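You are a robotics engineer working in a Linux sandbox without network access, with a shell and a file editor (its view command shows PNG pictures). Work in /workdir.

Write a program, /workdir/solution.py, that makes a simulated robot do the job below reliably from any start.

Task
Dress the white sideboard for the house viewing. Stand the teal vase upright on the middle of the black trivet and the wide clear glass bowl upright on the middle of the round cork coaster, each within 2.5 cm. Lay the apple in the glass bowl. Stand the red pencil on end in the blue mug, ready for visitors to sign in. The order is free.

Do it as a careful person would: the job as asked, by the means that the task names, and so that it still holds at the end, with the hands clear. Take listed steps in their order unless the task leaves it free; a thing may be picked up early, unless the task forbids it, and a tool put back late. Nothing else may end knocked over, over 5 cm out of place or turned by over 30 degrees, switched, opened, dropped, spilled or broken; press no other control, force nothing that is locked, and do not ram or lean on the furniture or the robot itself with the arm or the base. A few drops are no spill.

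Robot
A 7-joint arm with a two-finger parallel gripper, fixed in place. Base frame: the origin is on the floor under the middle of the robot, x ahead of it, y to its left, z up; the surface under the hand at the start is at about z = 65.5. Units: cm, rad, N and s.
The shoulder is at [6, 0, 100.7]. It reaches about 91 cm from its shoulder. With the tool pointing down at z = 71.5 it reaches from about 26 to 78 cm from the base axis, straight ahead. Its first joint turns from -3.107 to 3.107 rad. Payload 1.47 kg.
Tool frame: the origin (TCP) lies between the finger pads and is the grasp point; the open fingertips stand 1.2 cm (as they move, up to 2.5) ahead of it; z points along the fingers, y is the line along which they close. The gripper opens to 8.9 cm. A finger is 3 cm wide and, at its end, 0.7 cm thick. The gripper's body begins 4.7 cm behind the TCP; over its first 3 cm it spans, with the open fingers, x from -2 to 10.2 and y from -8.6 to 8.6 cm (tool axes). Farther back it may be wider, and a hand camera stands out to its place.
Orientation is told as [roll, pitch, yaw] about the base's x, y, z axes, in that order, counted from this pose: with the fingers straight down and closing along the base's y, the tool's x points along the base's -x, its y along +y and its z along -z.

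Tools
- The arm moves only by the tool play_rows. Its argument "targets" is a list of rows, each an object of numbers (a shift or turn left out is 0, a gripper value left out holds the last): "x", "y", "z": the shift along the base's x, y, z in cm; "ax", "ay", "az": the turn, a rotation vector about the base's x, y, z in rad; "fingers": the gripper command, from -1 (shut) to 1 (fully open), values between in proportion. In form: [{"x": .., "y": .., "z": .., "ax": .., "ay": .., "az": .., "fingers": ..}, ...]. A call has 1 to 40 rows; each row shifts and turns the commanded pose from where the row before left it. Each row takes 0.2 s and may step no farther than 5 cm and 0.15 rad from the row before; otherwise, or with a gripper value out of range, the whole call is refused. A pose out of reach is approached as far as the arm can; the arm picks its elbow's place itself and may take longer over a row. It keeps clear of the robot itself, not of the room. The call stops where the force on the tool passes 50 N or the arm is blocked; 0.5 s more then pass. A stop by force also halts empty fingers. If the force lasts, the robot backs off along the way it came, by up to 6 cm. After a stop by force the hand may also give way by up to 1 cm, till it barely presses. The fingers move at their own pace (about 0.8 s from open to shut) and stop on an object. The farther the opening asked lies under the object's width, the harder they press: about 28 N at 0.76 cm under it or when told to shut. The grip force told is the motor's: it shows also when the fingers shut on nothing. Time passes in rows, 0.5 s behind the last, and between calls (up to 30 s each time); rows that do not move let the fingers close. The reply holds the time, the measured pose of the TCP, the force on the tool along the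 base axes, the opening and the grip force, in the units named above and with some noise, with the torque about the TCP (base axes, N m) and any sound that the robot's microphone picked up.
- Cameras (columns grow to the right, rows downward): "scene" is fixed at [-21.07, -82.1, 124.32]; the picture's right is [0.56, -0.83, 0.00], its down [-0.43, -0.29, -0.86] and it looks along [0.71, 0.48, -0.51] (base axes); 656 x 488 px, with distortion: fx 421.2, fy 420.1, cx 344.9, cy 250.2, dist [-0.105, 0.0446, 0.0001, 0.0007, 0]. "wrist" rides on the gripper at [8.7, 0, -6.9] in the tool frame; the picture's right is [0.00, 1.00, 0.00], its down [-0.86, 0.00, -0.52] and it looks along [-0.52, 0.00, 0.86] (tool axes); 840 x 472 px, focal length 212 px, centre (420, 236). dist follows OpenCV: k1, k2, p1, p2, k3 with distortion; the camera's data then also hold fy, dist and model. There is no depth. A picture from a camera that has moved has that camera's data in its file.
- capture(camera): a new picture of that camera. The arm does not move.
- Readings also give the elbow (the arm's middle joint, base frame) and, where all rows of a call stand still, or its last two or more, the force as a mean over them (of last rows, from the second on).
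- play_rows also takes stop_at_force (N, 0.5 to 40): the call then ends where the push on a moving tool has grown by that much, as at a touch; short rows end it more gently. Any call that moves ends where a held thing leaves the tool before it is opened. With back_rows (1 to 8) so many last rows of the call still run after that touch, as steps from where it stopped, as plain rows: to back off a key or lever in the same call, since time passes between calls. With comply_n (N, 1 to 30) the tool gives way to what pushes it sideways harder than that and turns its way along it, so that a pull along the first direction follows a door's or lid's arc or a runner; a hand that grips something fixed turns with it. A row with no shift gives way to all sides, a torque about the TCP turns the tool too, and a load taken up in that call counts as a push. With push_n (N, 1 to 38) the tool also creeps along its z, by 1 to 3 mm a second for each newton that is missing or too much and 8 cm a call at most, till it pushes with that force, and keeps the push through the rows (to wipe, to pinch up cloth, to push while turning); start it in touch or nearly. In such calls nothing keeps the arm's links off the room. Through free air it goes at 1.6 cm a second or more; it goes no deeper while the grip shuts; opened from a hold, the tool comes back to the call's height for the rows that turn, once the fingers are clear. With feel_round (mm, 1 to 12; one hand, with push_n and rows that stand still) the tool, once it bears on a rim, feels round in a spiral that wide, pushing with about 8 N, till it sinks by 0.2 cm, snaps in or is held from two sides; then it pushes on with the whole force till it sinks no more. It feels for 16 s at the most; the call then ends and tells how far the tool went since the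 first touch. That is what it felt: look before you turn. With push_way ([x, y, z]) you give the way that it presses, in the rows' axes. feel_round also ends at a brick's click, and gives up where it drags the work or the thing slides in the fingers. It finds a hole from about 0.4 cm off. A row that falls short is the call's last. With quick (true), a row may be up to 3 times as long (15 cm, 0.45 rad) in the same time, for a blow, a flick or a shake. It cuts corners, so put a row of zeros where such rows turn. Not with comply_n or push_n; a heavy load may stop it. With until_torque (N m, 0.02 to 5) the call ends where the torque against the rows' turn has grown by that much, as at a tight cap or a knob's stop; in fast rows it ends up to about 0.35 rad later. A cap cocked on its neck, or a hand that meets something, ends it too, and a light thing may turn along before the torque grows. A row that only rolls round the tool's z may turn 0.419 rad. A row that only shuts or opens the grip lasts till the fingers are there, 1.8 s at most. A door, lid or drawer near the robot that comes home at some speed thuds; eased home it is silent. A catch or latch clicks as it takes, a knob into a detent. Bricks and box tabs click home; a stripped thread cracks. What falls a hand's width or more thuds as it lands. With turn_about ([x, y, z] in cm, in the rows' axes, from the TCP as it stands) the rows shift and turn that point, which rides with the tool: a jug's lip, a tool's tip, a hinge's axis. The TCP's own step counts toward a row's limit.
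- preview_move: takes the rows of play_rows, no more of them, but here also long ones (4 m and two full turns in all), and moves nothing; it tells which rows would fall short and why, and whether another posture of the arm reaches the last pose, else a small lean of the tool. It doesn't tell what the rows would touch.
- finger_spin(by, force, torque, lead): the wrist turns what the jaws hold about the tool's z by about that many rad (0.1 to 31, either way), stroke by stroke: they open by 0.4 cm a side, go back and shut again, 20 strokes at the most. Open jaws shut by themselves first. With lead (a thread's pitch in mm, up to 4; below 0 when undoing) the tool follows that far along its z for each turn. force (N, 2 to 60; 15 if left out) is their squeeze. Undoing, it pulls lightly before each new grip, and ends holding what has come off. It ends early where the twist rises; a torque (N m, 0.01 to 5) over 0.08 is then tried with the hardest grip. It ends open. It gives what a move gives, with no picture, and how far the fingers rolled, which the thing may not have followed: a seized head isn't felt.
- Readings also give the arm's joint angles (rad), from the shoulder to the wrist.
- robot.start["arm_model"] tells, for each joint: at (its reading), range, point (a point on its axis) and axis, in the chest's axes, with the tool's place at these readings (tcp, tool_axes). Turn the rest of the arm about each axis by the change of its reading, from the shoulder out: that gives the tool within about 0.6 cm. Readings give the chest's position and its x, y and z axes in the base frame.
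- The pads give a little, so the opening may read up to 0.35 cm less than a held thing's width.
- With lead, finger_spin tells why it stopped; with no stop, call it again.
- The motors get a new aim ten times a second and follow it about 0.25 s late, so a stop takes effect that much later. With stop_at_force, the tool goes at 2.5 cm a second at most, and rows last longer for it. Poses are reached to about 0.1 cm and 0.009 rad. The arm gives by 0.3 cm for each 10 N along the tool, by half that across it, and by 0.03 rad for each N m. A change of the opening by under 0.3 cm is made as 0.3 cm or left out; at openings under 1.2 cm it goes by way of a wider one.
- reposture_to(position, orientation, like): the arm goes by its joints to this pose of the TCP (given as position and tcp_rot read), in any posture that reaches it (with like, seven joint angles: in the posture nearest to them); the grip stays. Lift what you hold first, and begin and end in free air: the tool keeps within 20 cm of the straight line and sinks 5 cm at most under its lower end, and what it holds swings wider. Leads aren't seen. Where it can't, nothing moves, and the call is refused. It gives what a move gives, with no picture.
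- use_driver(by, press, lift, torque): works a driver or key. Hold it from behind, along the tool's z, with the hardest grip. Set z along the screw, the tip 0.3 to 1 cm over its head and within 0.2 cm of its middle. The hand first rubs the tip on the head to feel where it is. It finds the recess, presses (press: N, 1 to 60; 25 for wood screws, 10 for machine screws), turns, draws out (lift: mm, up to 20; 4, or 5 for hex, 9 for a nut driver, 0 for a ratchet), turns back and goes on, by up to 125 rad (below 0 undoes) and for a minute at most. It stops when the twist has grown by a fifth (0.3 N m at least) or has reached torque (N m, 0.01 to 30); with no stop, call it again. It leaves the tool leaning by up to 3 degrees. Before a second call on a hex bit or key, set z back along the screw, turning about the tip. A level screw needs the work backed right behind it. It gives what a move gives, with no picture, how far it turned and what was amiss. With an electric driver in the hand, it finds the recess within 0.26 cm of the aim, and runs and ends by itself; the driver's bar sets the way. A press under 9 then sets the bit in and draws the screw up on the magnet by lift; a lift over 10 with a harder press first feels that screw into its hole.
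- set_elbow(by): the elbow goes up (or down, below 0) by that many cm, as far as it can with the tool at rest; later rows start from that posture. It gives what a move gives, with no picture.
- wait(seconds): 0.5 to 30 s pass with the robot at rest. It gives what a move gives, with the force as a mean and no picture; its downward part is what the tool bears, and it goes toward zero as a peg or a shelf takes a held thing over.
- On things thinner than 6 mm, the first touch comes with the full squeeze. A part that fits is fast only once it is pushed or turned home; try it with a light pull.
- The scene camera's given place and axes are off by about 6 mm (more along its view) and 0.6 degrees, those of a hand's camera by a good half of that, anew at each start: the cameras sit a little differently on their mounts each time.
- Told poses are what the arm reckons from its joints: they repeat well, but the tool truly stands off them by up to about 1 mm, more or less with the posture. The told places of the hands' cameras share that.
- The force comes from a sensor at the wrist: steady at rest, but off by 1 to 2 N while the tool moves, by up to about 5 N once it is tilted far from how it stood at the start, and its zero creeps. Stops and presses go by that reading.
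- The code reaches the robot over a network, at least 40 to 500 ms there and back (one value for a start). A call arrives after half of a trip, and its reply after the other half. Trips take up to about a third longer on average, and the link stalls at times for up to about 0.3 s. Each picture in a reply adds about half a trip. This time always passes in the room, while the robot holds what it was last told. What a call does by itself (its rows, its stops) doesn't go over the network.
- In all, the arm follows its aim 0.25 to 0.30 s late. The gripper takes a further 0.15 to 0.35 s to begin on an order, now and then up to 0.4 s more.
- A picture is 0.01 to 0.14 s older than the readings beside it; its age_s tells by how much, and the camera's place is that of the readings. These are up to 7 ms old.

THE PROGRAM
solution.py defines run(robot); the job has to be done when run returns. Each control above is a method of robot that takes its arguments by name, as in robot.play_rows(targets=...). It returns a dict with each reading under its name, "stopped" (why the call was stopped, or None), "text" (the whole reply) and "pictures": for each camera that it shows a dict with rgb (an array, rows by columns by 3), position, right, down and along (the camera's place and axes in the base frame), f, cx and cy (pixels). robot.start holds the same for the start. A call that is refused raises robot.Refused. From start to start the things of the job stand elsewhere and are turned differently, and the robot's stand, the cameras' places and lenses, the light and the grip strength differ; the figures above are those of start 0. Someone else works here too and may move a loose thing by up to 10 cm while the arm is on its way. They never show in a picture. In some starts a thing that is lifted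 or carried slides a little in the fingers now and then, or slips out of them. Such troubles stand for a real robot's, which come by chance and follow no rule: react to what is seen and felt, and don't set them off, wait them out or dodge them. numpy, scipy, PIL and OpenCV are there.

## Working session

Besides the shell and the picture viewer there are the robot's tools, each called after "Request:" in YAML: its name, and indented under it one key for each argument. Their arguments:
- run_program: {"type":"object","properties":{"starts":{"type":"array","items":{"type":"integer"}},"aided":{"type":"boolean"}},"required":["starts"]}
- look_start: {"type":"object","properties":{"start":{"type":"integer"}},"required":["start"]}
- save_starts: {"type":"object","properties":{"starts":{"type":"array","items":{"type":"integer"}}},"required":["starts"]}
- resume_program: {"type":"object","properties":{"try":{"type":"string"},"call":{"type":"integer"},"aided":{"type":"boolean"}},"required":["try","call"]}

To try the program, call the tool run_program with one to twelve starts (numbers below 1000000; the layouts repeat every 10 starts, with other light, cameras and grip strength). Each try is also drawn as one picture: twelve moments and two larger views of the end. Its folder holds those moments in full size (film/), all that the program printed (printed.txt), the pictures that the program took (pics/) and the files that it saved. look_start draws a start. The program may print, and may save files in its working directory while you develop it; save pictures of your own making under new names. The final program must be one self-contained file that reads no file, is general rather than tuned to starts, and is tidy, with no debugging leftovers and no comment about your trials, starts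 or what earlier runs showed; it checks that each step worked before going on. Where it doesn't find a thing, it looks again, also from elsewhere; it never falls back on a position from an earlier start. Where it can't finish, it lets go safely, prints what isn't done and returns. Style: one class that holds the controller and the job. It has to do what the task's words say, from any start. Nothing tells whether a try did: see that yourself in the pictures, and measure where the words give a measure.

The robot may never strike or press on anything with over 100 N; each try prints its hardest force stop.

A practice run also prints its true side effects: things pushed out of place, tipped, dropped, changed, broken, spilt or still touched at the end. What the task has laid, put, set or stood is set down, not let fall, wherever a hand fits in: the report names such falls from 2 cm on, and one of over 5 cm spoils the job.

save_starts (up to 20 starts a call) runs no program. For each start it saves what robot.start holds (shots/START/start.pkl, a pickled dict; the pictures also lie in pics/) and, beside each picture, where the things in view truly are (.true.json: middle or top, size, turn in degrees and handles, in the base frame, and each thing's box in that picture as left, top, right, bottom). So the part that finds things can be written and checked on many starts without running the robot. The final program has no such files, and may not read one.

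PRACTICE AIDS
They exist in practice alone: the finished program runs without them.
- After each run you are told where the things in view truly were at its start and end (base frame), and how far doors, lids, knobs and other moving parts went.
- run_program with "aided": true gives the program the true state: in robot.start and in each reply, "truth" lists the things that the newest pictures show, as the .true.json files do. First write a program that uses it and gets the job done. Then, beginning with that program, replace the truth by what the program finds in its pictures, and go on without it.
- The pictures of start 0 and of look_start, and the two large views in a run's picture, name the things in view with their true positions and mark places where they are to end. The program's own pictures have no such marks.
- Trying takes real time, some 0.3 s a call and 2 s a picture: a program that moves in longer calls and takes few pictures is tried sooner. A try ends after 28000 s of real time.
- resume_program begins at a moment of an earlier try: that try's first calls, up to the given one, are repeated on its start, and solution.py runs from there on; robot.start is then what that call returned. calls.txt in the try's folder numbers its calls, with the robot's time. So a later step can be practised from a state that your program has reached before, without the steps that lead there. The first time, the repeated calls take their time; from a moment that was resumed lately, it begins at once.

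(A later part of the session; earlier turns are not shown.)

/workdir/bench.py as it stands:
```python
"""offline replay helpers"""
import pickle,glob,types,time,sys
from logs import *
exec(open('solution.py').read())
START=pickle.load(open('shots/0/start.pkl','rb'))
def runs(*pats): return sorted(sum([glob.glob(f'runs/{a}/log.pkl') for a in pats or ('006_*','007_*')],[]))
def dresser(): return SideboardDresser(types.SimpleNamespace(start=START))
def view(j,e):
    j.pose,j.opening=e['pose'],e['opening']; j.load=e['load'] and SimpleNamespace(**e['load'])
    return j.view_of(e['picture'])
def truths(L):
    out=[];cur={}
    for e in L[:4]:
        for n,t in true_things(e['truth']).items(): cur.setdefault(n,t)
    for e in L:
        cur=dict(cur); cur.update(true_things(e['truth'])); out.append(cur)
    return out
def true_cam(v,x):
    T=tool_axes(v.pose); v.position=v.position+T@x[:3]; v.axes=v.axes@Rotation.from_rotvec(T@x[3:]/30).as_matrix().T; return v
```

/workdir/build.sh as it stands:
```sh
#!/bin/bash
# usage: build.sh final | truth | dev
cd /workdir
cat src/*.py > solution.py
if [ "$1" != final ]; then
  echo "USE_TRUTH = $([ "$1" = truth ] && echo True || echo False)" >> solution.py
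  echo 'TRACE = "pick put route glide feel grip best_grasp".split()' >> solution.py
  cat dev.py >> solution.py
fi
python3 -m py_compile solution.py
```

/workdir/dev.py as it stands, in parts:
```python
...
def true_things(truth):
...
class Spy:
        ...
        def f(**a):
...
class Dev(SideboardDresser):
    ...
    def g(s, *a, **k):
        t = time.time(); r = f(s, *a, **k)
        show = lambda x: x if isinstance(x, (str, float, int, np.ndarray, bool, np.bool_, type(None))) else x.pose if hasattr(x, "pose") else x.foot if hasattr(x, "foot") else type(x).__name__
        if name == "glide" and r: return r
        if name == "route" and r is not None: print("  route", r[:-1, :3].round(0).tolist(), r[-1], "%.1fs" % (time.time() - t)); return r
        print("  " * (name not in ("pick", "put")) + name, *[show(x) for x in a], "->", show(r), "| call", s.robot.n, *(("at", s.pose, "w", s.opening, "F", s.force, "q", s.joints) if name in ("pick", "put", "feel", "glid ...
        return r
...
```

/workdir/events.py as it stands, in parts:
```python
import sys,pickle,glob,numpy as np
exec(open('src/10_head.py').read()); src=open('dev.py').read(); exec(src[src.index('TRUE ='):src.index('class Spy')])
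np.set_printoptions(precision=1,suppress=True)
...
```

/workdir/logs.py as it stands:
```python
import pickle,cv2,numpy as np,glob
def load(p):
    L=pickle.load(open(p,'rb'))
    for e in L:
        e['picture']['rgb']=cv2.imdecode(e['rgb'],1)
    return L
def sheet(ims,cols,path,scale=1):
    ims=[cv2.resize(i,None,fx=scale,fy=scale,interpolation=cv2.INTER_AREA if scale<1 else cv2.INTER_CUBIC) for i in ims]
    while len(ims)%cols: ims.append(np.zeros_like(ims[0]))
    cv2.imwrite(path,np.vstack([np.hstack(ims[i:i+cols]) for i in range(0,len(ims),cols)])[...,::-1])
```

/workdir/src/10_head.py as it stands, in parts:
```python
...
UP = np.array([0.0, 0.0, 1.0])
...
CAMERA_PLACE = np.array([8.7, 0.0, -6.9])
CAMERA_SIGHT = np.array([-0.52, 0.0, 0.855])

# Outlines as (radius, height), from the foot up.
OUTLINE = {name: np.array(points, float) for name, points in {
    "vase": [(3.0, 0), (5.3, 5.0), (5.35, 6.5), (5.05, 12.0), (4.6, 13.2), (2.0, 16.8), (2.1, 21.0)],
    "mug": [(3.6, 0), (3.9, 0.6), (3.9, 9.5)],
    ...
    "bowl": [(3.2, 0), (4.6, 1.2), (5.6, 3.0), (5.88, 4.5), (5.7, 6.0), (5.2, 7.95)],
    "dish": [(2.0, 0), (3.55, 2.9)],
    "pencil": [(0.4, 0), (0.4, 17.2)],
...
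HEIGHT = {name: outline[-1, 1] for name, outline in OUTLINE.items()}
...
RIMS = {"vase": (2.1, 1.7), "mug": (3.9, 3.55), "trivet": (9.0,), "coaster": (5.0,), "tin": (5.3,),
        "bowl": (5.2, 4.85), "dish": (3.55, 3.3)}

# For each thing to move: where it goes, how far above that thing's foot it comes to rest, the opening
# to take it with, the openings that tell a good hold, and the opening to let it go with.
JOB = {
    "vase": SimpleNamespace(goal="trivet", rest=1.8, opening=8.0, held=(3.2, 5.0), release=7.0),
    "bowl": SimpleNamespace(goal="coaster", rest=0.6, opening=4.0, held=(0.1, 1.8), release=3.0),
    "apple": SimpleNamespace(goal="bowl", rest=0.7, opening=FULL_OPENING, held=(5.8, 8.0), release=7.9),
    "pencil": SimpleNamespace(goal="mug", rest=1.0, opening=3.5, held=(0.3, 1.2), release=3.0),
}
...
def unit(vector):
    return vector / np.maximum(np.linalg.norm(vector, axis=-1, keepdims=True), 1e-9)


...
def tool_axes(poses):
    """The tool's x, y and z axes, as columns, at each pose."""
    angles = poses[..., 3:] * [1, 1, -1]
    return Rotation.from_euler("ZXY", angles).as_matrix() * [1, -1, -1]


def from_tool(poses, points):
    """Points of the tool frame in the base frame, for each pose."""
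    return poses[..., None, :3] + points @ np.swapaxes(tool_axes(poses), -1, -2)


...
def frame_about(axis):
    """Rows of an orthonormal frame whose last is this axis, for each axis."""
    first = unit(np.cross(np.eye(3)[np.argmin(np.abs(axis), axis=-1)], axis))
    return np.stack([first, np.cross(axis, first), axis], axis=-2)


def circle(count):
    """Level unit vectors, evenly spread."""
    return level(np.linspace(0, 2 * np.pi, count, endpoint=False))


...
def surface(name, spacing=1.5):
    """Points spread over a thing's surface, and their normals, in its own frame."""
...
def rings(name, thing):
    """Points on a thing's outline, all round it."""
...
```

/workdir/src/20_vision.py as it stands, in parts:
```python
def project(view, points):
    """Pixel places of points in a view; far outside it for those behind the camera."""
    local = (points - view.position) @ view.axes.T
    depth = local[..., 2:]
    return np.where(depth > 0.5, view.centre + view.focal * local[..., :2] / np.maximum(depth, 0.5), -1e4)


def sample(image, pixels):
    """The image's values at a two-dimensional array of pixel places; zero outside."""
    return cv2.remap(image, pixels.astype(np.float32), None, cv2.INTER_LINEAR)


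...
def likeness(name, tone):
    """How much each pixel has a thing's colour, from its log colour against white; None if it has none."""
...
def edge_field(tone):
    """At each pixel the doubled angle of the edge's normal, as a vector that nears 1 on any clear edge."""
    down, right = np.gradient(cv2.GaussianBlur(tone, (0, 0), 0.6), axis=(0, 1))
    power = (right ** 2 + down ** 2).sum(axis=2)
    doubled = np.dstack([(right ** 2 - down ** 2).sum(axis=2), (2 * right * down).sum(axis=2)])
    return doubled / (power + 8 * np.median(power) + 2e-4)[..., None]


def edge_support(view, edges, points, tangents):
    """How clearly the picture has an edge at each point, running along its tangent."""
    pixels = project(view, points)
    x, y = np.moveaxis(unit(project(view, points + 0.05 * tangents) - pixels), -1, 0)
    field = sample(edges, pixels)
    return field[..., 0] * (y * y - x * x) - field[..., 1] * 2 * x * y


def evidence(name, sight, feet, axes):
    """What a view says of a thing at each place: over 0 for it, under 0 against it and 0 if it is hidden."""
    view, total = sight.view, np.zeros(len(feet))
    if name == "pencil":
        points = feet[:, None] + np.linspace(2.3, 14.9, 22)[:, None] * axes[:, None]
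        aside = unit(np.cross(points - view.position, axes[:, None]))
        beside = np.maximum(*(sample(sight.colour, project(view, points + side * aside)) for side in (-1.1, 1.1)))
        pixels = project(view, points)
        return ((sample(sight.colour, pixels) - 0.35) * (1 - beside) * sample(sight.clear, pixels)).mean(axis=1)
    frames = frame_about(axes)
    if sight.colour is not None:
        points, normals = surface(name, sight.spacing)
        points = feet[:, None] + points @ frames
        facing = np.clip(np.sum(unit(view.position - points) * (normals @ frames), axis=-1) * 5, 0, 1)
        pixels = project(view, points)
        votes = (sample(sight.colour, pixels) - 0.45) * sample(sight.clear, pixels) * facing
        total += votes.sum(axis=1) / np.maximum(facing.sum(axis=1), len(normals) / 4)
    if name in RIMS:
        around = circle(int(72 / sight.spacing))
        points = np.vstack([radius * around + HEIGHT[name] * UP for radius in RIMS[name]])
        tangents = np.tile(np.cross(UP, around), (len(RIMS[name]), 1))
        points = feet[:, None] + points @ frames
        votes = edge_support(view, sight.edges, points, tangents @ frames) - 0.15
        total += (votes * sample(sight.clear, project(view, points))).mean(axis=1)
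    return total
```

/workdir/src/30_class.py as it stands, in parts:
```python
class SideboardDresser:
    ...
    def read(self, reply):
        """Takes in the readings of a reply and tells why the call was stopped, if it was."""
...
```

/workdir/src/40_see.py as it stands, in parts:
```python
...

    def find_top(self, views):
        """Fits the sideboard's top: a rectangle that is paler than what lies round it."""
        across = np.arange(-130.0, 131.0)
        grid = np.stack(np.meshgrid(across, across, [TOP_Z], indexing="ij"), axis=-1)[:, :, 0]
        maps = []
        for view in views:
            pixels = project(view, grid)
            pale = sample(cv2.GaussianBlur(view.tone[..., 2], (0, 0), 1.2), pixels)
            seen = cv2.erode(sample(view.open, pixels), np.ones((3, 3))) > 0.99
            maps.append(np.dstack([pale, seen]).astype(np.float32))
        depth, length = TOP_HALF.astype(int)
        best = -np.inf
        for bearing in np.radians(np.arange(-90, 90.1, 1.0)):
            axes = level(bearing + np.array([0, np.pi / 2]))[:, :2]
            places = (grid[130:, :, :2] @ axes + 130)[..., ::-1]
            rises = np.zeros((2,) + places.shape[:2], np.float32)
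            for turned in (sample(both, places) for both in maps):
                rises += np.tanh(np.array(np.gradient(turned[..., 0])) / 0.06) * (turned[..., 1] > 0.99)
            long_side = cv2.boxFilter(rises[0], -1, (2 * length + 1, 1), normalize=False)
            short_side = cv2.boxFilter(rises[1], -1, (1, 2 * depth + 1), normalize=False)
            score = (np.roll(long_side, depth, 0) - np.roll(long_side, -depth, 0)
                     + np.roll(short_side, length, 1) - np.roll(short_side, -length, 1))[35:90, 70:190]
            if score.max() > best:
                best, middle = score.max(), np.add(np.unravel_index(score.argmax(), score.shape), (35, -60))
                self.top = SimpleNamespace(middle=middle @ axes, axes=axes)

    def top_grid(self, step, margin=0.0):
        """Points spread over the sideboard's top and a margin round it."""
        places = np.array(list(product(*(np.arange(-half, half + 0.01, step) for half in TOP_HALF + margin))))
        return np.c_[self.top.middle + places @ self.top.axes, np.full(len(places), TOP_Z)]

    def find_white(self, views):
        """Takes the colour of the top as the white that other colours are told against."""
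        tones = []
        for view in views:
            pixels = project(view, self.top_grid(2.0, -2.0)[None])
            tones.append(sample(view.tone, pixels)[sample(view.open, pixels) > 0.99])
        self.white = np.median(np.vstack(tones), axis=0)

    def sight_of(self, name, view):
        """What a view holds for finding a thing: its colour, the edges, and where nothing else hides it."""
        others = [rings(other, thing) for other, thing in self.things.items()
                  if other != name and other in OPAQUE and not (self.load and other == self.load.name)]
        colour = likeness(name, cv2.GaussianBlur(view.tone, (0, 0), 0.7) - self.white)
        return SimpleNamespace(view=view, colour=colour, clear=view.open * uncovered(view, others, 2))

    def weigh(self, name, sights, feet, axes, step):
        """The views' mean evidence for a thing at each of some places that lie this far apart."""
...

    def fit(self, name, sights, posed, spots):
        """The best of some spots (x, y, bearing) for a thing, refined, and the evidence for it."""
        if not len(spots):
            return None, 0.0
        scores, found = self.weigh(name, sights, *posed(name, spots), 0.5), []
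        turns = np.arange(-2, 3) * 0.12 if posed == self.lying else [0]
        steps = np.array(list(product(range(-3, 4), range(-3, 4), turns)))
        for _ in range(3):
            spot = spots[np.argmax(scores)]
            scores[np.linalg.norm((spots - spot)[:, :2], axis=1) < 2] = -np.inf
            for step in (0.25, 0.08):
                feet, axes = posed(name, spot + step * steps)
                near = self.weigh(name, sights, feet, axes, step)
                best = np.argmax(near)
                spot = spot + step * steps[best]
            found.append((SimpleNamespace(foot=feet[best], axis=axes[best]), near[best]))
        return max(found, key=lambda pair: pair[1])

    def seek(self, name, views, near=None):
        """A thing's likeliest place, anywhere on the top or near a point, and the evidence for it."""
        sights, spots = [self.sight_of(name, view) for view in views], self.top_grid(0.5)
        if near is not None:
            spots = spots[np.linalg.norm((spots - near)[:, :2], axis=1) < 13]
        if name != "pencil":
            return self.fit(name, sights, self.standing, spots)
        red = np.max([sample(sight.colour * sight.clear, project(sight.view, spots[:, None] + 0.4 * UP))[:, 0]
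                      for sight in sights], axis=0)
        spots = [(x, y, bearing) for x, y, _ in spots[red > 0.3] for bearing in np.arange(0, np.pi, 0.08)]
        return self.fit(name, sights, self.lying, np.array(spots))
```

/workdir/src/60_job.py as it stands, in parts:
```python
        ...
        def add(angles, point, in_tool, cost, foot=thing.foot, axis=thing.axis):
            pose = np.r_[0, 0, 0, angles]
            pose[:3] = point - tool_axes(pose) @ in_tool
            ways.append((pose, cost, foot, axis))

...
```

```bash
cd /workdir && python3 - <<'EOF'
s=open('src/40_see.py').read()
s=s.replace('''    def find_top(self''','''    def find_camera(self, views):
        """Finds how far the camera sits off its told place, by the outline of the open fingertips."""
        edges = edge_field(np.max([view.tone for view in views], axis=0))
        lines = np.vstack([FINGER_LINES, FINGER_LINES * [1, -1, 1]])
        points = np.linspace(lines[:, 0], lines[:, 1], 6).reshape(-1, 3)
        tangents = np.tile(unit(lines[:, 1] - lines[:, 0]), (6, 1)) @ tool_axes(views[0].pose).T
        shift, steps = np.zeros(3), np.array(list(product(range(-9, 10), repeat=3)))
        for step, blur in ((0.14, 1.5), (0.02, 0.8)):
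            shifts = shift + step * steps
            support = edge_support(views[0], cv2.GaussianBlur(edges, (0, 0), blur),
                                   from_tool(views[0].pose, points - shifts[:, None]), tangents).mean(axis=1)
            shift = shifts[np.argmax(support)]
        if support.max() > 0.6:
            self.camera_shift = self.camera_shift + shift
            for view in views:
                view.position = view.position + tool_axes(view.pose) @ shift

    def find_top(self''')
s=s.replace('''        sights, spots = [self.sight_of(name, view) for view in views], self.top_grid(0.5)
''','''        step = 0.5 if name in ("bowl", "tin", "dish", "pencil") else 1.0
        sights, spots = [self.sight_of(name, view) for view in views], self.top_grid(step)
''').replace("self.standing, spots)","self.standing, spots, step)").replace("np.array(spots))","np.array(spots), step)")
s=s.replace("posed, spots):","posed, spots, step):").replace("*posed(name, spots), 0.5), []","*posed(name, spots), step), []")
s=s.replace("for step in (0.25, 0.08):\n                feet, axes = posed(name, spot + step * steps)\n                near = self.weigh(name, sights, feet, axes, step)\n                best = np.argmax(near)\n                spot = spot + step * steps[best]",
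"for fine in (0.3, 0.08):\n                feet, axes = posed(name, spot + fine * steps)\n                near = self.weigh(name, sights, feet, axes, fine)\n                best = np.argmax(near)\n                spot = spot + fine * steps[best]")
open('src/40_see.py','w').write(s)
h=open('src/10_head.py').read()
h=h.replace('''CAMERA_SIGHT = np.array([-0.52, 0.0, 0.855])
''','''CAMERA_SIGHT = np.array([-0.52, 0.0, 0.855])
# The edges of a fully open fingertip that the camera sees in outline, end to end in the tool frame.
FINGER_LINES = np.array([[(1.56, 4.64, 1.02), (1.56, 5.07, 1.02)], [(1.56, 5.17, 0.8), (1.56, 5.17, -0.6)],
                         [(1.1, 4.44, 0.99), (-1.1, 4.44, 0.99)], [(-1.36, 4.44, 0.5), (-1.36, 4.44, -1.5)]])
''')
open('src/10_head.py','w').write(h)
EOF
./build.sh truth
cat >> bench.py <<'EOF'
mid=lambda n,t:t.foot+t.axis*HEIGHT[n]/2
def setup(L):
    j=dresser(); V=[view(j,e) for e in L[:4]]; j.find_camera(V[1:]); j.find_top(V); j.find_white(V[1:]); return j,V[1:]
EOF
cat > t_survey.py <<'EOF'
from bench import *
R={}
for p in runs(*sys.argv[1:]):
    L=load(p); T=truths(L); t0=time.time(); j,V=setup(L)
    for n in ('vase','mug','apple','tin','trivet','coaster','bowl','dish','pencil'):
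        th,sc=j.seek(n,V); j.things[n]=th
        e=np.linalg.norm((mid(n,th)-mid(n,T[3][n]))[:2]) if n in T[3] else np.nan
        R.setdefault(n,[]).append([e,sc])
    t1=time.time()-t0
    for n in R:
        grid=j.top_grid
        j.top_grid=lambda s,m=0:(lambda g:g[np.linalg.norm((g-mid(n,j.things[n]))[:,:2],axis=1)>(11 if n in('pencil','trivet','vase') else 7)])(grid(s,m))
        R[n][-1].append(j.seek(n,V)[1]); del j.top_grid
print(round(t1,1))
for n,r in R.items():
    for k,l in enumerate(('err','sc ','2nd')): print((n if k==0 else '').ljust(8),l,' '.join('%5.2f'%a[k] for a in r))
EOF
cat > t_track.py <<'EOF'
from bench import *
R={}
for p in runs(*sys.argv[1:]):
    L=load(p); T=truths(L); j,V=setup(L); nm=[e['load'] and e['load']['name'] for e in L]; cases=[]
    for i in range(3,len(L)-1):
        if nm[i] and not nm[i-1]: cases+=[(nm[i],'hover',i-2),(nm[i],'near',i-1)]
        if nm[i] and not nm[i+1] and L[i]['opening']>0.1: cases+=[(JOB[nm[i]].goal,'goal',i-1)]+([(nm[i],'after',i+1)] if nm[i]!='pencil' else [])
    for n,k,i in cases:
        v=view(j,L[i]); j.things=dict(T[i]); t0=time.time()
        th,sc=j.seek(n,[v],mid(n,T[i][n])); dt=time.time()-t0
        e=np.linalg.norm((mid(n,th)-mid(n,T[i][n]))[:2]) if th else 99
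        grid=j.top_grid
        j.top_grid=lambda s,m=0:(lambda g:g[np.linalg.norm((g-mid(n,T[i][n]))[:,:2],axis=1)>(10 if n in('pencil','trivet','vase') else 6)])(grid(s,m))
        s2=j.seek(n,[v],mid(n,T[i][n]))[1]; del j.top_grid
        R.setdefault((n,k),[]).append((e,sc,s2,dt))
        if e>0.8: print(p[5:16],i,n,k,round(e,2),round(sc,2),end='; ')
print()
for n,r in sorted(R.items()):
    r=np.array(r); print(str(n).ljust(22),'err',np.percentile(r[:,0],[50,90,100]),'sc',np.percentile(r[:,1],[0,10,50]),'2nd',np.percentile(r[:,2],[50,90,100]),'t %.1f'%r[:,3].mean())
EOF
export OMP_NUM_THREADS=1 OPENBLAS_NUM_THREADS=1; python3 t_survey.py > /tmp/a.txt & python3 t_track.py; wait; cat /tmp/a.txt
```

```text
006_start1/ 22 apple after 0.9 0.29; 006_start1/ 30 mug goal 10.9 0.09; 006_start3/ 21 bowl goal 1.1 0.26; 006_start3/ 23 apple after 1.08 0.35; 006_start3/ 24 pencil hover 0.84 0.65; 006_start3/ 25 pencil near 1.07 0.65; 006_start3/ 31 mug goal 13.51 0.09; 006_start4/ 20 bowl goal 1.06 0.26; 006_start4/ 30 mug goal 10.17 0.1; 006_start5/ 23 pencil hover 0.99 0.65; 006_start5/ 24 pencil near 1.04 0.65; 006_start6/ 20 bowl goal 0.99 0.27; 006_start6/ 30 mug goal 8.77 0.12; 006_start7/ 30 mug goal 6.78 0.12; 006_start8/ 20 bowl goal 1.02 0.27; 006_start8/ 23 pencil hover 1.03 0.65; 006_start8/ 24 pencil near 1.06 0.65; 006_start9/ 21 bowl goal 1.13 0.21; 006_start9/ 31 mug goal 8.15 0.13; 007_start10 20 bowl goal 1.11 0.3; 007_start10 30 mug goal 8.3 0.03; 007_start12 20 bowl goal 0.95 0.28; 007_start12 28 pencil hover 1.39 0.65; 007_start12 29 pencil near 1.72 0.65; 007_start12 35 mug goal 7.46 0.07; 007_start13 24 pencil hover 0.9 0.65; 007_start13 25 pencil near 1.11 0.65; 007_start14 35 mug goal 10.41 0.07; 007_start15 22 bowl goal 1.05 0.28; 007_start15 32 mug goal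 7.29 0.11; 007_start16 14 bowl after 1.08 0.36; 007_start16 25 pencil hover 1.02 0.65; 007_start16 26 pencil near 2.43 0.51; 007_start16 32 mug goal 11.43 0.1; 007_start17 20 bowl goal 0.82 0.29; 007_start17 37 mug goal 7.34 0.11; 007_start18 20 bowl goal 0.97 0.19; 007_start18 23 pencil hover 1.03 0.65; 007_start18 24 pencil near 1.23 0.65; 
('apple', 'after')     err [0.33 0.73 1.08] sc [0.29 0.31 0.35] 2nd [-0.07 -0.03 -0.02] t 0.1
('apple', 'hover')     err [0.37 0.56 0.7 ] sc [0.32 0.33 0.36] 2nd [-0.09 -0.07  0.  ] t 0.1
('apple', 'near')      err [0.4  0.64 0.69] sc [0.33 0.35 0.39] 2nd [-0.    0.03  0.04] t 0.1
('bowl', 'after')      err [0.28 0.62 1.08] sc [0.3  0.36 0.39] 2nd [0.04 0.09 0.21] t 0.1
('bowl', 'goal')       err [0.96 1.11 1.13] sc [0.19 0.23 0.27] 2nd [0.06 0.11 0.17] t 0.1
('bowl', 'hover')      err [0.18 0.4  0.59] sc [0.28 0.35 0.37] 2nd [0.04 0.15 0.23] t 0.1
('bowl', 'near')       err [0.15 0.31 0.38] sc [0.3  0.33 0.39] 2nd [0.06 0.11 0.17] t 0.1
('coaster', 'goal')    err [0.09 0.24 0.53] sc [0.29 0.43 0.65] 2nd [0.   0.11 0.13] t 0.1
('mug', 'goal')        err [ 7.8  11.16 13.51] sc [0.03 0.07 0.1 ] 2nd [0.09 0.12 0.13] t 0.1
('pencil', 'hover')    err [0.61 1.03 1.39] sc [0.65 0.65 0.65] 2nd [0.   0.   0.04] t 0.1
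('pencil', 'near')     err [0.64 1.42 2.43] sc [0.51 0.63 0.65] 2nd [0. 0. 0.] t 0.1
('trivet', 'goal')     err [0.17 0.3  0.36] sc [0.21 0.38 0.5 ] 2nd [0.04 0.12 0.12] t 0.1
('vase', 'after')      err [0.15 0.26 0.3 ] sc [0.81 0.9  0.99] 2nd [-0.04  0.19  0.24] t 0.1
('vase', 'hover')      err [0.13 0.26 0.3 ] sc [0.82 0.88 0.96] 2nd [-0.06  0.05  0.07] t 0.1
('vase', 'near')       err [0.11 0.29 0.49] sc [0.75 0.79 0.9 ] 2nd [0.05 0.22 0.37] t 0.1
12.2
vase     err  0.27  0.18  0.12  0.38  0.28  0.30  0.16  0.11  0.09  0.13  0.30  0.10  0.16  0.12  0.22  0.05
         sc   0.53  0.66  0.73  0.50  0.58  0.60  0.64  0.50  0.75  0.67  0.65  0.77  0.53  0.54  0.55  0.59
         2nd -0.04 -0.06 -0.07  0.03  0.04 -0.00 -0.02 -0.01 -0.09 -0.09 -0.07 -0.06  0.04  0.01  0.04 -0.07
mug      err  0.39  0.45  0.11  0.25  0.30  0.31  0.04  0.09  0.23  0.19  0.16  0.27  0.28  0.05  0.08  0.24
         sc   0.90  1.00  0.92  0.78  0.70  0.86  0.89  0.91  0.94  0.80  0.93  0.97  0.79  0.69  0.85  0.85
         2nd  0.01  0.02  0.01  0.01  0.01  0.02  0.06  0.01  0.01  0.00  0.01  0.02  0.01  0.01  0.01  0.06
apple    err  0.61  0.70  0.59  0.40  0.33  0.18  0.54  0.70  0.28  0.38  0.34  0.39  0.44  0.61  0.49  0.50
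         sc   0.06  0.24  0.23  0.12  0.30  0.37  0.21  0.28  0.27  0.31  0.23  0.23  0.10  0.33  0.29  0.20
         2nd  0.00  0.00  0.00  0.00  0.00  0.00  0.00  0.00  0.00  0.00  0.00  0.00  0.00  0.00  0.00  0.00
tin      err  0.50  0.35  0.31  0.23  0.22  0.26  0.29  0.13  0.30  0.14  0.12  0.10  0.26  0.19  0.35  0.39
         sc   0.30  0.30  0.38  0.40  0.30  0.32  0.34  0.36  0.44  0.43  0.30  0.40  0.44  0.30  0.31  0.31
         2nd  0.09  0.10  0.10  0.07  0.10  0.10  0.06  0.08  0.10  0.08  0.10  0.07  0.07  0.09  0.09  0.04
trivet   err  0.36  0.29  0.78  0.29  0.25  0.22  0.13  0.12  0.35  0.06  0.26  0.08  0.27  0.16  0.41  0.68
         sc   0.79  0.61  0.68  1.07  1.01  1.00  0.82  0.73  0.91  0.94  0.65  0.73  1.06  1.06  0.93  0.66
         2nd -0.05  0.07 -0.03  0.03  0.04  0.12  0.03  0.01 -0.00  0.00  0.03 -0.02  0.04  0.01  0.07 -0.00
coaster  err  1.33  0.44  0.31  0.15  0.07  0.38  0.18  0.08  0.28  0.31  0.22  0.20  0.20  0.18  0.28  0.18
         sc   0.87  1.02  0.88  0.94  0.99  0.98  1.06  1.12  0.98  1.07  0.92  0.93  1.06  1.02  1.00  0.94
         2nd  0.05  0.11  0.10  0.12  0.08  0.09  0.14  0.03  0.12  0.04  0.08  0.07  0.12  0.05  0.05  0.02
bowl     err  0.56  0.30  0.21  0.31  0.23  0.04  0.13  0.21  0.28  0.36  0.29  0.06  0.46  0.36  0.34  0.47
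         sc   0.12  0.25  0.27  0.30  0.23  0.29  0.34  0.15  0.29  0.23  0.28  0.26  0.26  0.24  0.31  0.20
         2nd  0.05  0.09  0.06  0.08  0.09  0.07  0.12  0.04  0.07  0.06  0.07  0.05  0.08  0.08  0.06  0.09
dish     err  0.75  0.69  0.53  0.40  0.31  0.73  0.40  0.23  0.27  0.40  0.31  0.43  0.23  0.15  0.70  0.35
         sc   0.42  0.45  0.55  0.27  0.26  0.19  0.19  0.28  0.32  0.22  0.48  0.50  0.27  0.23  0.18  0.16
         2nd  0.12  0.13  0.14  0.15  0.15  0.16  0.15  0.09  0.13  0.09  0.12  0.13  0.12  0.16  0.14  0.11
pencil   err  0.24  0.19  0.49  0.66  1.08  0.73  1.23  0.18  0.92  0.45  0.63  0.28  0.70  0.98  0.12  1.37
         sc   0.43  0.43  0.51  0.45  0.40  0.25  0.32  0.33  0.51  0.40  0.43  0.49  0.39  0.42  0.28  0.35
         2nd -0.02 -0.04  0.02 -0.02 -0.02 -0.06 -0.04 -0.03 -0.03 -0.04 -0.04  0.00 -0.02 -0.02 -0.05 -0.04
```

```bash
cd /workdir && cat >> bench.py <<'EOF'
def crop(v,e,n,things,half=70,size=420,cols=((0,255,0),(255,0,255))):
    c=project(v,mid(n,things[0])); x0,y0=(c-half).astype(int); S=size/(2*half)
    im=cv2.warpAffine(e['picture']['rgb'],np.array([[S,0,-S*x0+(S-1)/2],[0,S,-S*y0+(S-1)/2]]),(size,size),flags=cv2.INTER_CUBIC)
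    for t,col in zip(things,cols):
        P=rings(n,t).reshape(-1,3); px=(project(v,P)-(x0,y0))*S+(S-1)/2
        if n in RIMS:
            for q in (project(v,t.foot+(RIMS[n][0]*circle(36)+HEIGHT[n]*UP)@frame_about(t.axis))-(x0,y0))*S+(S-1)/2: cv2.circle(im,tuple(q.astype(int)),1,col,-1)
        for q in cv2.convexHull(px.astype(np.int32))[:,0]: cv2.circle(im,tuple(q),2,col,-1)
    return im
EOF
python3 - <<'EOF'
from bench import *
ims=[]
for r,cs in (('006_start3',[('bowl',21,95),('apple',15,80),('apple',23,50)]),('006_start9',[('bowl',21,95),('apple',15,80)]),('007_start16',[('bowl',14,95),('pencil',26,170)]),('006_start1',[('apple',1,45),('apple',2,45),('apple',3,45),('apple',14,80),('coaster',1,45)])):
    L=load(f'runs/{r}/log.pkl'); T=truths(L); j,V=setup(L)
    for n,i,h in cs:
        v=view(j,L[i]); j.things=dict(T[max(i,3)]); th,sc=j.seek(n,[v],mid(n,j.things[n])); ims.append(crop(v,L[i],n,[j.things[n],th],h))
sheet(ims,4,'viz/a.png')
EOF
```

```text
(no output)
```

View /workdir/viz/a.png

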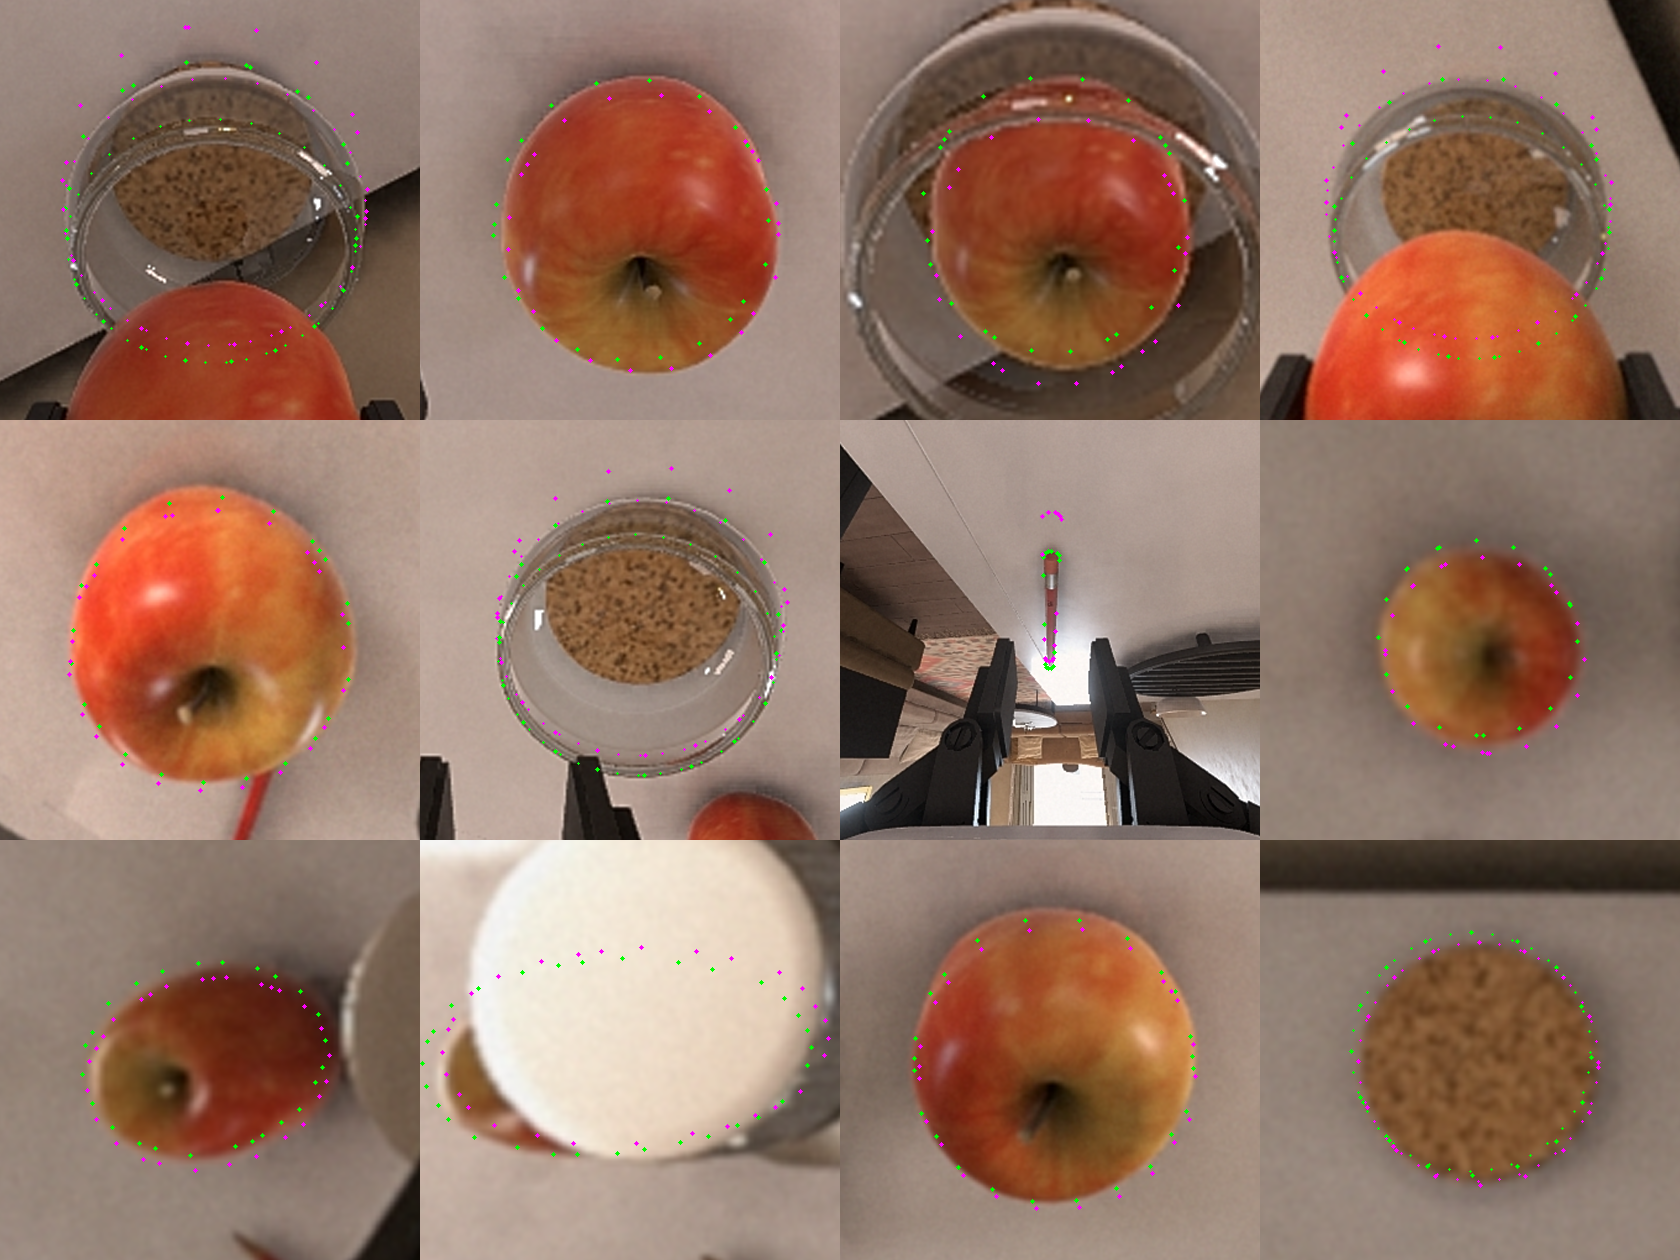

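```bash
cd /workdir && cat > t_shape.py <<'EOF'
from bench import *
C=pickle.load(open('cal.pkl','rb')); D={}
for p in runs():
    L=load(p); j=dresser()
    for i,e in enumerate(L):
        tt=true_things(e['truth']); v=None
        for n,t in tt.items():
            if e['load'] and e['load']['name']==n or n=='pencil': continue
            d=np.linalg.norm(mid(n,t)-e['picture']['position'])
            if d>(34 if n in('tin','dish','mug') else 27) or (n=='apple' and t.foot[2]>65.7) or (e['load'] and i%3): continue
            v=v or true_cam(view(j,e),C[p]); v.tone=None
            if sample(v.open,project(v,mid(n,t)[None,None]))[0,0]<1: continue
            v.edges=v.edges.astype(np.float16) if 0 else v.edges
            D.setdefault(n,[])
            if n in RIMS:
                r0=RIMS[n][0]; c=circle(48); rs=r0+np.arange(-0.8,0.41,0.1); hs=HEIGHT[n]+np.arange(-1,0.31,0.15)
                P=np.array([t.foot+r*c+h*UP for h in hs for r in rs]); w=sample(v.open,project(v,P))
                rim=((edge_support(v,v.edges,P,np.cross(UP,c))*w).sum(1)/(w.sum(1)+1)).reshape(len(hs),-1)
            else: rim=0
            # silhouette: support as a function of outward offset, per height band
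            pts,nr=surface(n,0.4); P=t.foot+pts; f=np.sum(unit(v.position-P)*nr,1); g=np.abs(f)<0.07
            offs=np.arange(-0.5,0.61,0.1); sil=np.zeros((2,22,len(offs)))
            if g.any():
                Q=P[g]+offs[:,None,None]*nr[g]; w=sample(v.open,project(v,Q)); s=edge_support(v,v.edges,Q,np.cross(nr[g],unit(v.position-P[g])))*w
                np.add.at(sil[0],pts[g,2].astype(int),s.T); np.add.at(sil[1],pts[g,2].astype(int),w.T)
            D[n].append((rim,sil))
for n,d in D.items():
    print('==',n,len(d))
    if n in RIMS:
        m=np.mean([a for a,b in d],0); from scipy.ndimage import maximum_filter
        pk=np.argwhere((m==maximum_filter(m,3))&(m>0.25)); print(' rim peaks (r,h,s)',[(round(RIMS[n][0]-.8+.1*b,2),round(HEIGHT[n]-1+.15*a,2),round(m[a,b],2)) for a,b in pk].__repr__().replace('np.float64','').replace('np.float32',''))
        if n=='bowl': print((m*100).astype(int))
    s=np.sum([b for a,b in d],0); m=s[0]/(s[1]+1)
    print(' sil',' '.join('h%d:%+.1f(%.2f)'%(h,-.5+.1*m[h].argmax(),m[h].max()) for h in range(22) if s[1,h,5]>60))
EOF
python3 t_shape.py
```

```text
== bowl 98
 rim peaks (r,h,s) [((5.0), (7.55), (0.51)), ((5.3), (7.85), (0.6))]
[[15 18 21 24 32 38 38 43 43 41 44 49 49]
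 [14 18 23 28 35 39 41 46 44 42 46 51 46]
 [13 19 25 31 37 41 46 48 44 43 49 52 43]
 [13 20 28 34 39 45 48 48 45 46 52 50 37]
 [13 20 30 38 46 49 50 48 48 51 54 45 30]
 [14 20 31 42 50 50 49 48 52 56 51 36 23]
 [15 21 33 45 51 51 49 49 55 59 44 28 18]
 [16 23 35 46 50 52 50 53 59 54 35 23 16]
 [18 24 35 44 46 54 54 56 56 43 27 20 16]]
 sil h0:-0.3(0.60) h1:-0.1(0.50) h2:+0.1(0.40) h3:-0.2(0.79) h4:+0.0(0.67) h5:+0.0(0.74) h6:+0.0(0.68) h7:+0.0(0.71)
== coaster 61
 rim peaks (r,h,s) [((5.1), (0.35), (0.57))]
 sil h0:+0.1(0.57)
== apple 37
 sil h1:+0.3(0.75) h2:+0.0(0.75) h3:-0.1(0.81) h4:-0.1(0.85) h5:+0.0(0.80)
== tin 67
 rim peaks (r,h,s) [((5.2), (13.15), (0.5))]
 sil h0:+0.0(0.66) h1:+0.0(0.56) h2:+0.1(0.57) h3:+0.1(0.58) h4:+0.1(0.57) h5:+0.1(0.58) h6:+0.1(0.58) h7:+0.1(0.55) h8:+0.0(0.59) h9:+0.2(0.48) h10:+0.1(0.20) h11:+0.0(0.42) h12:+0.0(0.59)
== vase 20
 rim peaks (r,h,s) [((1.3), (20.6), (0.28)), ((1.8), (21.05), (0.74)), ((2.2), (21.05), (0.53)), ((2.0), (21.2), (0.6))]
 sil h0:+0.4(0.84) h1:+0.4(0.88) h2:+0.3(0.87) h3:+0.3(0.84) h4:+0.2(0.79) h5:+0.1(0.67) h6:+0.1(0.64) h7:+0.1(0.62) h8:+0.1(0.61) h9:-0.1(0.64) h10:-0.1(0.70) h11:-0.1(0.74) h12:+0.1(0.50) h13:+0.1(0.53) h14:+0.1(0.60) h15:+0.1(0.53) h16:-0.2(0.27) h17:-0.3(0.42) h18:-0.4(0.49) h19:-0.4(0.60) h20:-0.3(0.66)
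== mug 31
 rim peaks (r,h,s) [((3.2), (8.8), (0.35)), ((3.8), (9.55), (0.62))]
 sil h0:-0.1(0.57) h1:-0.2(0.70) h2:-0.2(0.71) h3:-0.2(0.76) h4:-0.1(0.78) h5:-0.1(0.81) h6:-0.1(0.81) h7:+0.0(0.82) h8:+0.0(0.79) h9:+0.0(0.77)
== dish 1
 rim peaks (r,h,s) [((2.95), (1.9), (0.71)), ((3.65), (2.65), (0.81)), ((3.55), (2.95), (0.8))]
 sil 
== trivet 4
 rim peaks (r,h,s) [((9.3), (0.95), (0.44)), ((8.2), (1.1), (0.31)), ((9.0), (1.7), (0.76)), ((8.2), (2.0), (0.63))]
 sil h1:+0.0(0.86)
```

```bash
cd /workdir && python3 - <<'EOF'
h=open('src/10_head.py').read()
old=h[h.index('    "vase": [(3.0, 0)'):h.index('    "dish": [(2.0')]
new='''    "vase": [(3.4, 0), (4.4, 2.0), (5.35, 4.6), (5.45, 6.5), (5.3, 9.0), (4.95, 12.0), (4.65, 13.2), (2.05, 16.8),
             (2.1, 21.0)],
    "mug": [(3.65, 0), (3.7, 3.0), (3.9, 9.5)],
    "trivet": [(9.0, 1.0), (9.0, 1.8)],
    "coaster": [(5.0, 0), (5.0, 0.6)],
    "apple": [(2.1, 0), (3.15, 0.9), (3.6, 2.3), (3.65, 3.6), (3.5, 4.9), (3.05, 5.9), (2.2, 6.55)],
    "tin": [(5.8, 0), (6.2, 0.6), (6.25, 9.0), (5.3, 10.8), (5.3, 13.1)],
    "bowl": [(3.0, 0), (4.5, 1.2), (5.45, 2.7), (5.85, 4.5), (5.7, 6.0), (5.25, 7.85)],
'''
h=h.replace(old,new)
old=h[h.index('RIMS = '):h.index('# For each thing to move')]
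h=h.replace(old,'''RIMS = {"vase": (2.15, 1.8), "mug": (3.9, 3.65), "trivet": (9.0,), "coaster": (5.0,), "tin": (5.25,),
        "bowl": (5.3, 4.85), "dish": (3.6, 3.35)}

''')
open('src/10_head.py','w').write(h)
v=open('src/20_vision.py').read()
v=v.replace('''        total += (votes * sample(sight.clear, project(view, points))).mean(axis=1)
    return total
''','''        total += (votes * sample(sight.clear, project(view, points))).mean(axis=1)
    if sight.spacing <= 1 and HEIGHT[name] > 2:
        points, normals = surface(name, 0.6)
        rays = unit((view.position - feet[len(feet) // 2]) @ frames[len(feet) // 2].T - points)
        grazed = np.abs(np.sum(rays * normals, axis=1)) < 0.1
        if grazed.any():
            points, tangents = feet[:, None] + points[grazed] @ frames, np.cross(rays, normals)[grazed] @ frames
            votes = edge_support(view, sight.edges, points, tangents) - 0.15
            total += (votes * sample(sight.clear, project(view, points))).sum(axis=1) / max(grazed.sum(), 30)
    return total
''').replace('np.linspace(2.3, 14.9, 22)','np.linspace(1.8, 15.4, 24)')
open('src/20_vision.py','w').write(v)
EOF
./build.sh truth; sed -i "s/('vase','mug','apple','tin',/('tin','vase','mug','apple',/" t_survey.py
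sed -i "s/if e>0.8: print/if e>0.8 and n not in('mug','pencil'): print/" t_track.py
export OMP_NUM_THREADS=1 OPENBLAS_NUM_THREADS=1; python3 t_survey.py > /tmp/a.txt & python3 t_track.py; wait; cat /tmp/a.txt
```

```text
006_start3/ 23 apple after 0.86 0.89; 
('apple', 'after')     err [0.21 0.35 0.86] sc [0.86 0.92 1.01] 2nd [-0.2  -0.06 -0.03] t 0.1
('apple', 'hover')     err [0.15 0.23 0.29] sc [0.93 0.95 1.02] 2nd [-0.18 -0.04  0.06] t 0.1
('apple', 'near')      err [0.14 0.27 0.33] sc [0.85 0.94 1.01] 2nd [-0.    0.07  0.09] t 0.1
('bowl', 'after')      err [0.12 0.22 0.5 ] sc [0.84 0.89 0.95] 2nd [0.03 0.14 0.18] t 0.1
('bowl', 'goal')       err [0.13 0.3  0.36] sc [0.63 0.72 0.83] 2nd [0.03 0.22 0.28] t 0.1
('bowl', 'hover')      err [0.14 0.32 0.56] sc [0.72 0.76 0.86] 2nd [0.01 0.12 0.17] t 0.2
('bowl', 'near')       err [0.16 0.22 0.56] sc [0.69 0.71 0.89] 2nd [0.01 0.1  0.15] t 0.1
('coaster', 'goal')    err [0.09 0.24 0.53] sc [0.29 0.43 0.65] 2nd [0.   0.11 0.13] t 0.1
('mug', 'goal')        err [ 7.3  10.67 10.96] sc [0.03 0.07 0.11] 2nd [0.09 0.12 0.13] t 0.1
('pencil', 'hover')    err [0.44 0.84 0.92] sc [0.61 0.64 0.65] 2nd [0.   0.   0.04] t 0.1
('pencil', 'near')     err [0.54 1.26 2.51] sc [0.47 0.61 0.65] 2nd [0. 0. 0.] t 0.1
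('trivet', 'goal')     err [0.14 0.27 0.3 ] sc [0.24 0.4  0.5 ] 2nd [0.04 0.11 0.12] t 0.1
('vase', 'after')      err [0.11 0.23 0.34] sc [1.29 1.39 1.48] 2nd [-0.18  0.03  0.08] t 0.2
('vase', 'hover')      err [0.14 0.28 0.3 ] sc [1.09 1.2  1.44] 2nd [-0.16 -0.06  0.03] t 0.2
('vase', 'near')       err [0.11 0.24 0.26] sc [1.03 1.12 1.32] 2nd [0.01 0.2  0.24] t 0.2
12.2
tin      err  0.50  0.28  0.28  0.22  0.15  0.22  0.24  0.10  0.12  0.14  0.19  0.08  0.26  0.19  0.30  0.26
         sc   0.73  0.74  0.75  0.68  0.75  0.72  0.87  0.76  0.68  0.87  0.63  0.85  0.67  0.75  0.72  0.71
         2nd  0.03  0.06  0.03  0.08  0.09  0.08  0.06  0.13  0.25  0.14  0.06  0.03  0.08  0.09  0.06  0.00
vase     err  0.25  0.18  0.06  0.38  0.28  0.20  0.11  0.08  0.09  0.13  0.20  0.10  0.09  0.12  0.30  0.11
         sc   0.75  1.09  1.18  0.84  0.88  0.94  1.05  0.71  1.15  1.04  1.01  1.19  0.85  0.84  0.82  0.89
         2nd -0.03 -0.05 -0.07  0.01  0.01 -0.03 -0.07 -0.09 -0.12 -0.09 -0.05 -0.04  0.01 -0.01  0.03 -0.07
mug      err  0.42  0.43  0.12  0.42  0.30  0.36  0.04  0.17  0.22  0.19  0.12  0.33  0.18  0.11  0.08  0.24
         sc   1.44  1.74  1.52  1.46  1.42  1.51  1.57  1.62  1.70  1.51  1.63  1.47  1.44  1.34  1.50  1.54
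         2nd  0.02  0.02  0.04  0.02  0.02  0.08  0.12  0.00  0.03  0.01  0.03  0.01  0.01  0.03  0.05  0.10
apple    err  0.27  0.10  0.29  0.47  0.12  0.14  0.24  0.22  0.21  0.28  0.25  0.14  0.54  0.12  0.18  0.24
         sc   0.64  0.89  0.53  0.33  1.03  1.03  0.70  0.74  0.87  0.95  0.82  0.53  0.32  1.01  0.91  0.56
         2nd  0.03  0.01  0.04  0.06  0.05  0.01  0.03  0.01  0.05  0.04  0.02  0.03  0.03  0.02  0.00  0.00
trivet   err  0.36  0.29  0.78  0.29  0.25  0.22  0.13  0.12  0.35  0.06  0.26  0.08  0.27  0.16  0.41  0.68
         sc   0.79  0.61  0.68  1.07  1.01  0.99  0.82  0.73  0.91  0.94  0.65  0.73  1.06  1.06  0.93  0.66
         2nd -0.05  0.07 -0.03  0.03  0.04  0.12  0.03  0.01 -0.00  0.00  0.03 -0.02  0.04  0.01  0.07 -0.00
coaster  err  1.33  0.44  0.31  0.15  0.07  0.38  0.18  0.08  0.28  0.31  0.22  0.20  0.20  0.18  0.28  0.18
         sc   0.87  1.02  0.88  0.94  0.99  0.98  1.06  1.12  0.98  1.07  0.92  0.92  1.06  1.02  1.00  0.94
         2nd  0.05  0.10  0.09  0.11  0.07  0.09  0.12  0.03  0.11  0.04  0.07  0.07  0.11  0.05  0.03  0.02
bowl     err  0.27  0.46  0.37  0.31  0.17  0.10  0.19  0.20  0.31  0.28  0.30  0.12  0.38  0.22  0.27  0.21
         sc   0.44  0.61  0.69  0.74  0.73  0.70  0.86  0.50  0.69  0.58  0.66  0.61  0.71  0.70  0.77  0.54
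         2nd  0.03  0.15  0.15  0.10  0.10  0.05  0.17  0.08  0.08  0.06  0.04  0.12  0.05  0.08  0.03  0.12
dish     err  0.82  0.92  0.60  0.45  0.41 21.59 31.18  0.18  0.24  0.49  0.21  0.40  0.23  0.14 22.02 31.31
         sc   0.52  0.64  0.73  0.31  0.29  0.41  0.25  0.33  0.42  0.26  0.64  0.70  0.33  0.25  0.37  0.17
         2nd  0.26  0.27  0.32  0.26  0.10  0.25  0.21  0.09  0.32  0.20  0.25  0.26  0.22  0.21  0.20  0.16
pencil   err  0.14  0.42  0.25  0.20  0.47  0.39  0.63  0.33  0.44  0.61  0.50  0.40  0.88  0.96  0.14  0.85
         sc   0.41  0.41  0.48  0.41  0.39  0.25  0.29  0.31  0.48  0.38  0.41  0.48  0.36  0.39  0.26  0.32
         2nd -0.02 -0.04  0.02 -0.04 -0.03 -0.07 -0.05 -0.03 -0.05 -0.05 -0.04 -0.00 -0.03 -0.03 -0.04 -0.05
```

```bash
cd /workdir && python3 - <<'EOF'
from bench import *
for p in runs():
    L=pickle.load(open(p,'rb')); T=truths(L); t=T[-1]['pencil'].raw; m=T[-1]['mug']
    i=[i for i,e in enumerate(L) if e['load'] and e['load']['name']=='pencil'][-1]
    print(p[5:16],t['foot_top_z'],t.get('tilt'),t.get('size'),'centre off',(np.array(t['centre'])-m.foot)[:2],'eraser?',L[i]['load']['foot'].round(1))
print(t)
EOF
```

```text
006_start1/ [66.1, 80.6] 55 [17.2, 0.8, 0.8] centre off [1.81 0.18] eraser? [-12.4  -0.    3.9]
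006_start3/ [66.1, 80.6] 57 [17.2, 0.8, 0.8] centre off [ 1.12 -1.34] eraser? [10.4  0.   2.2]
006_start4/ [66.1, 80.6] 54 [17.2, 0.8, 0.8] centre off [ 1.84 -0.01] eraser? [-10.2   0.    5.1]
006_start5/ [65.3, 66.4] 144 [17.2, 0.8, 0.8] centre off [-10.08  13.31] eraser? [10.2 -0.   5.1]
006_start6/ [66.1, 80.4] 54 [17.2, 0.8, 0.8] centre off [0.4  1.91] eraser? [-11.   -0.    8.7]
006_start7/ [66.1, 80.6] 56 [17.2, 0.8, 0.8] centre off [-0.15  1.92] eraser? [-10.4   0.    3.7]
006_start8/ [66.1, 80.6] 55 [17.2, 0.8, 0.8] centre off [-1.07  1.68] eraser? [10.4  0.   3.7]
006_start9/ [66.1, 80.5] 54 [17.2, 0.8, 0.8] centre off [1.15 1.55] eraser? [-12.1   0.    5.6]
007_start10 [66.1, 80.7] 56 [17.2, 0.8, 0.8] centre off [1.63 0.77] eraser? [-12.4  -0.    3.9]
007_start12 [66.0, 80.5] 84 [17.2, 0.8, 0.8] centre off [0.92 1.51] eraser? [-12.4  -0.    3.9]
007_start13 [66.1, 80.5] 54 [17.2, 0.8, 0.8] centre off [ 1.22 -1.33] eraser? [10.4 -0.   2.2]
007_start14 [66.1, 80.4] 54 [17.2, 0.8, 0.8] centre off [ 1.74 -0.21] eraser? [-10.2  -0.    5.1]
007_start15 [66.1, 80.6] 55 [17.2, 0.8, 0.8] centre off [-1.52  1.13] eraser? [-12.1   0.    5.6]
007_start16 [66.0, 80.6] 60 [17.2, 0.8, 0.8] centre off [0.6  1.67] eraser? [-11.    0.    8.7]
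007_start17 [66.1, 80.6] 55 [17.2, 0.8, 0.8] centre off [-0.25  1.92] eraser? [-12.4   0.    3.9]
007_start18 [66.1, 80.6] 55 [17.2, 0.8, 0.8] centre off [-1.17  1.68] eraser? [10.4 -0.   3.7]
{'name': 'pencil', 'centre': [50.0, 46.7, 73.4], 'size': [17.2, 0.8, 0.8], 'yaw': 125.0, 'tilt': 55, 'foot_top_z': [66.1, 80.6]}
```

```bash
cd /workdir && cat > t_held.py <<'EOF'
from bench import *
ims=[]
for p in runs():
    L=load(p); j,V=setup(L)
    idx=[i for i,e in enumerate(L) if e['load'] and e['load']['name']=='pencil' and e['opening']>0.2]
    for i in (idx[-2],):
        e=L[i]; v=view(j,e); ld=j.load; t=true_things(e['truth']).get('pencil')
        red=likeness('pencil',cv2.GaussianBlur(v.tone,(0,0),0.7)-j.white); c=int(project(v,v.pose[:3])[0])
        a=(255*(e['picture']['rgb'][:,c-25:c+25]/255.)**.7).astype(np.uint8); b=np.dstack([red[:,c-15:c+15]*255]*3).astype(np.uint8)
        for s in (0,1,2,15.2,16.2,17.2):
            r=int(project(v,from_tool(v.pose,(ld.foot+s*ld.axis)[None]))[0,1]); cv2.line(a,(0,r),(8,r),(0,255,0),1)
        ims.append(np.hstack([a,b])[:430])
sheet(ims,16,'viz/a.png',1.55)
EOF
python3 t_held.py
```

```text
(no output)
```

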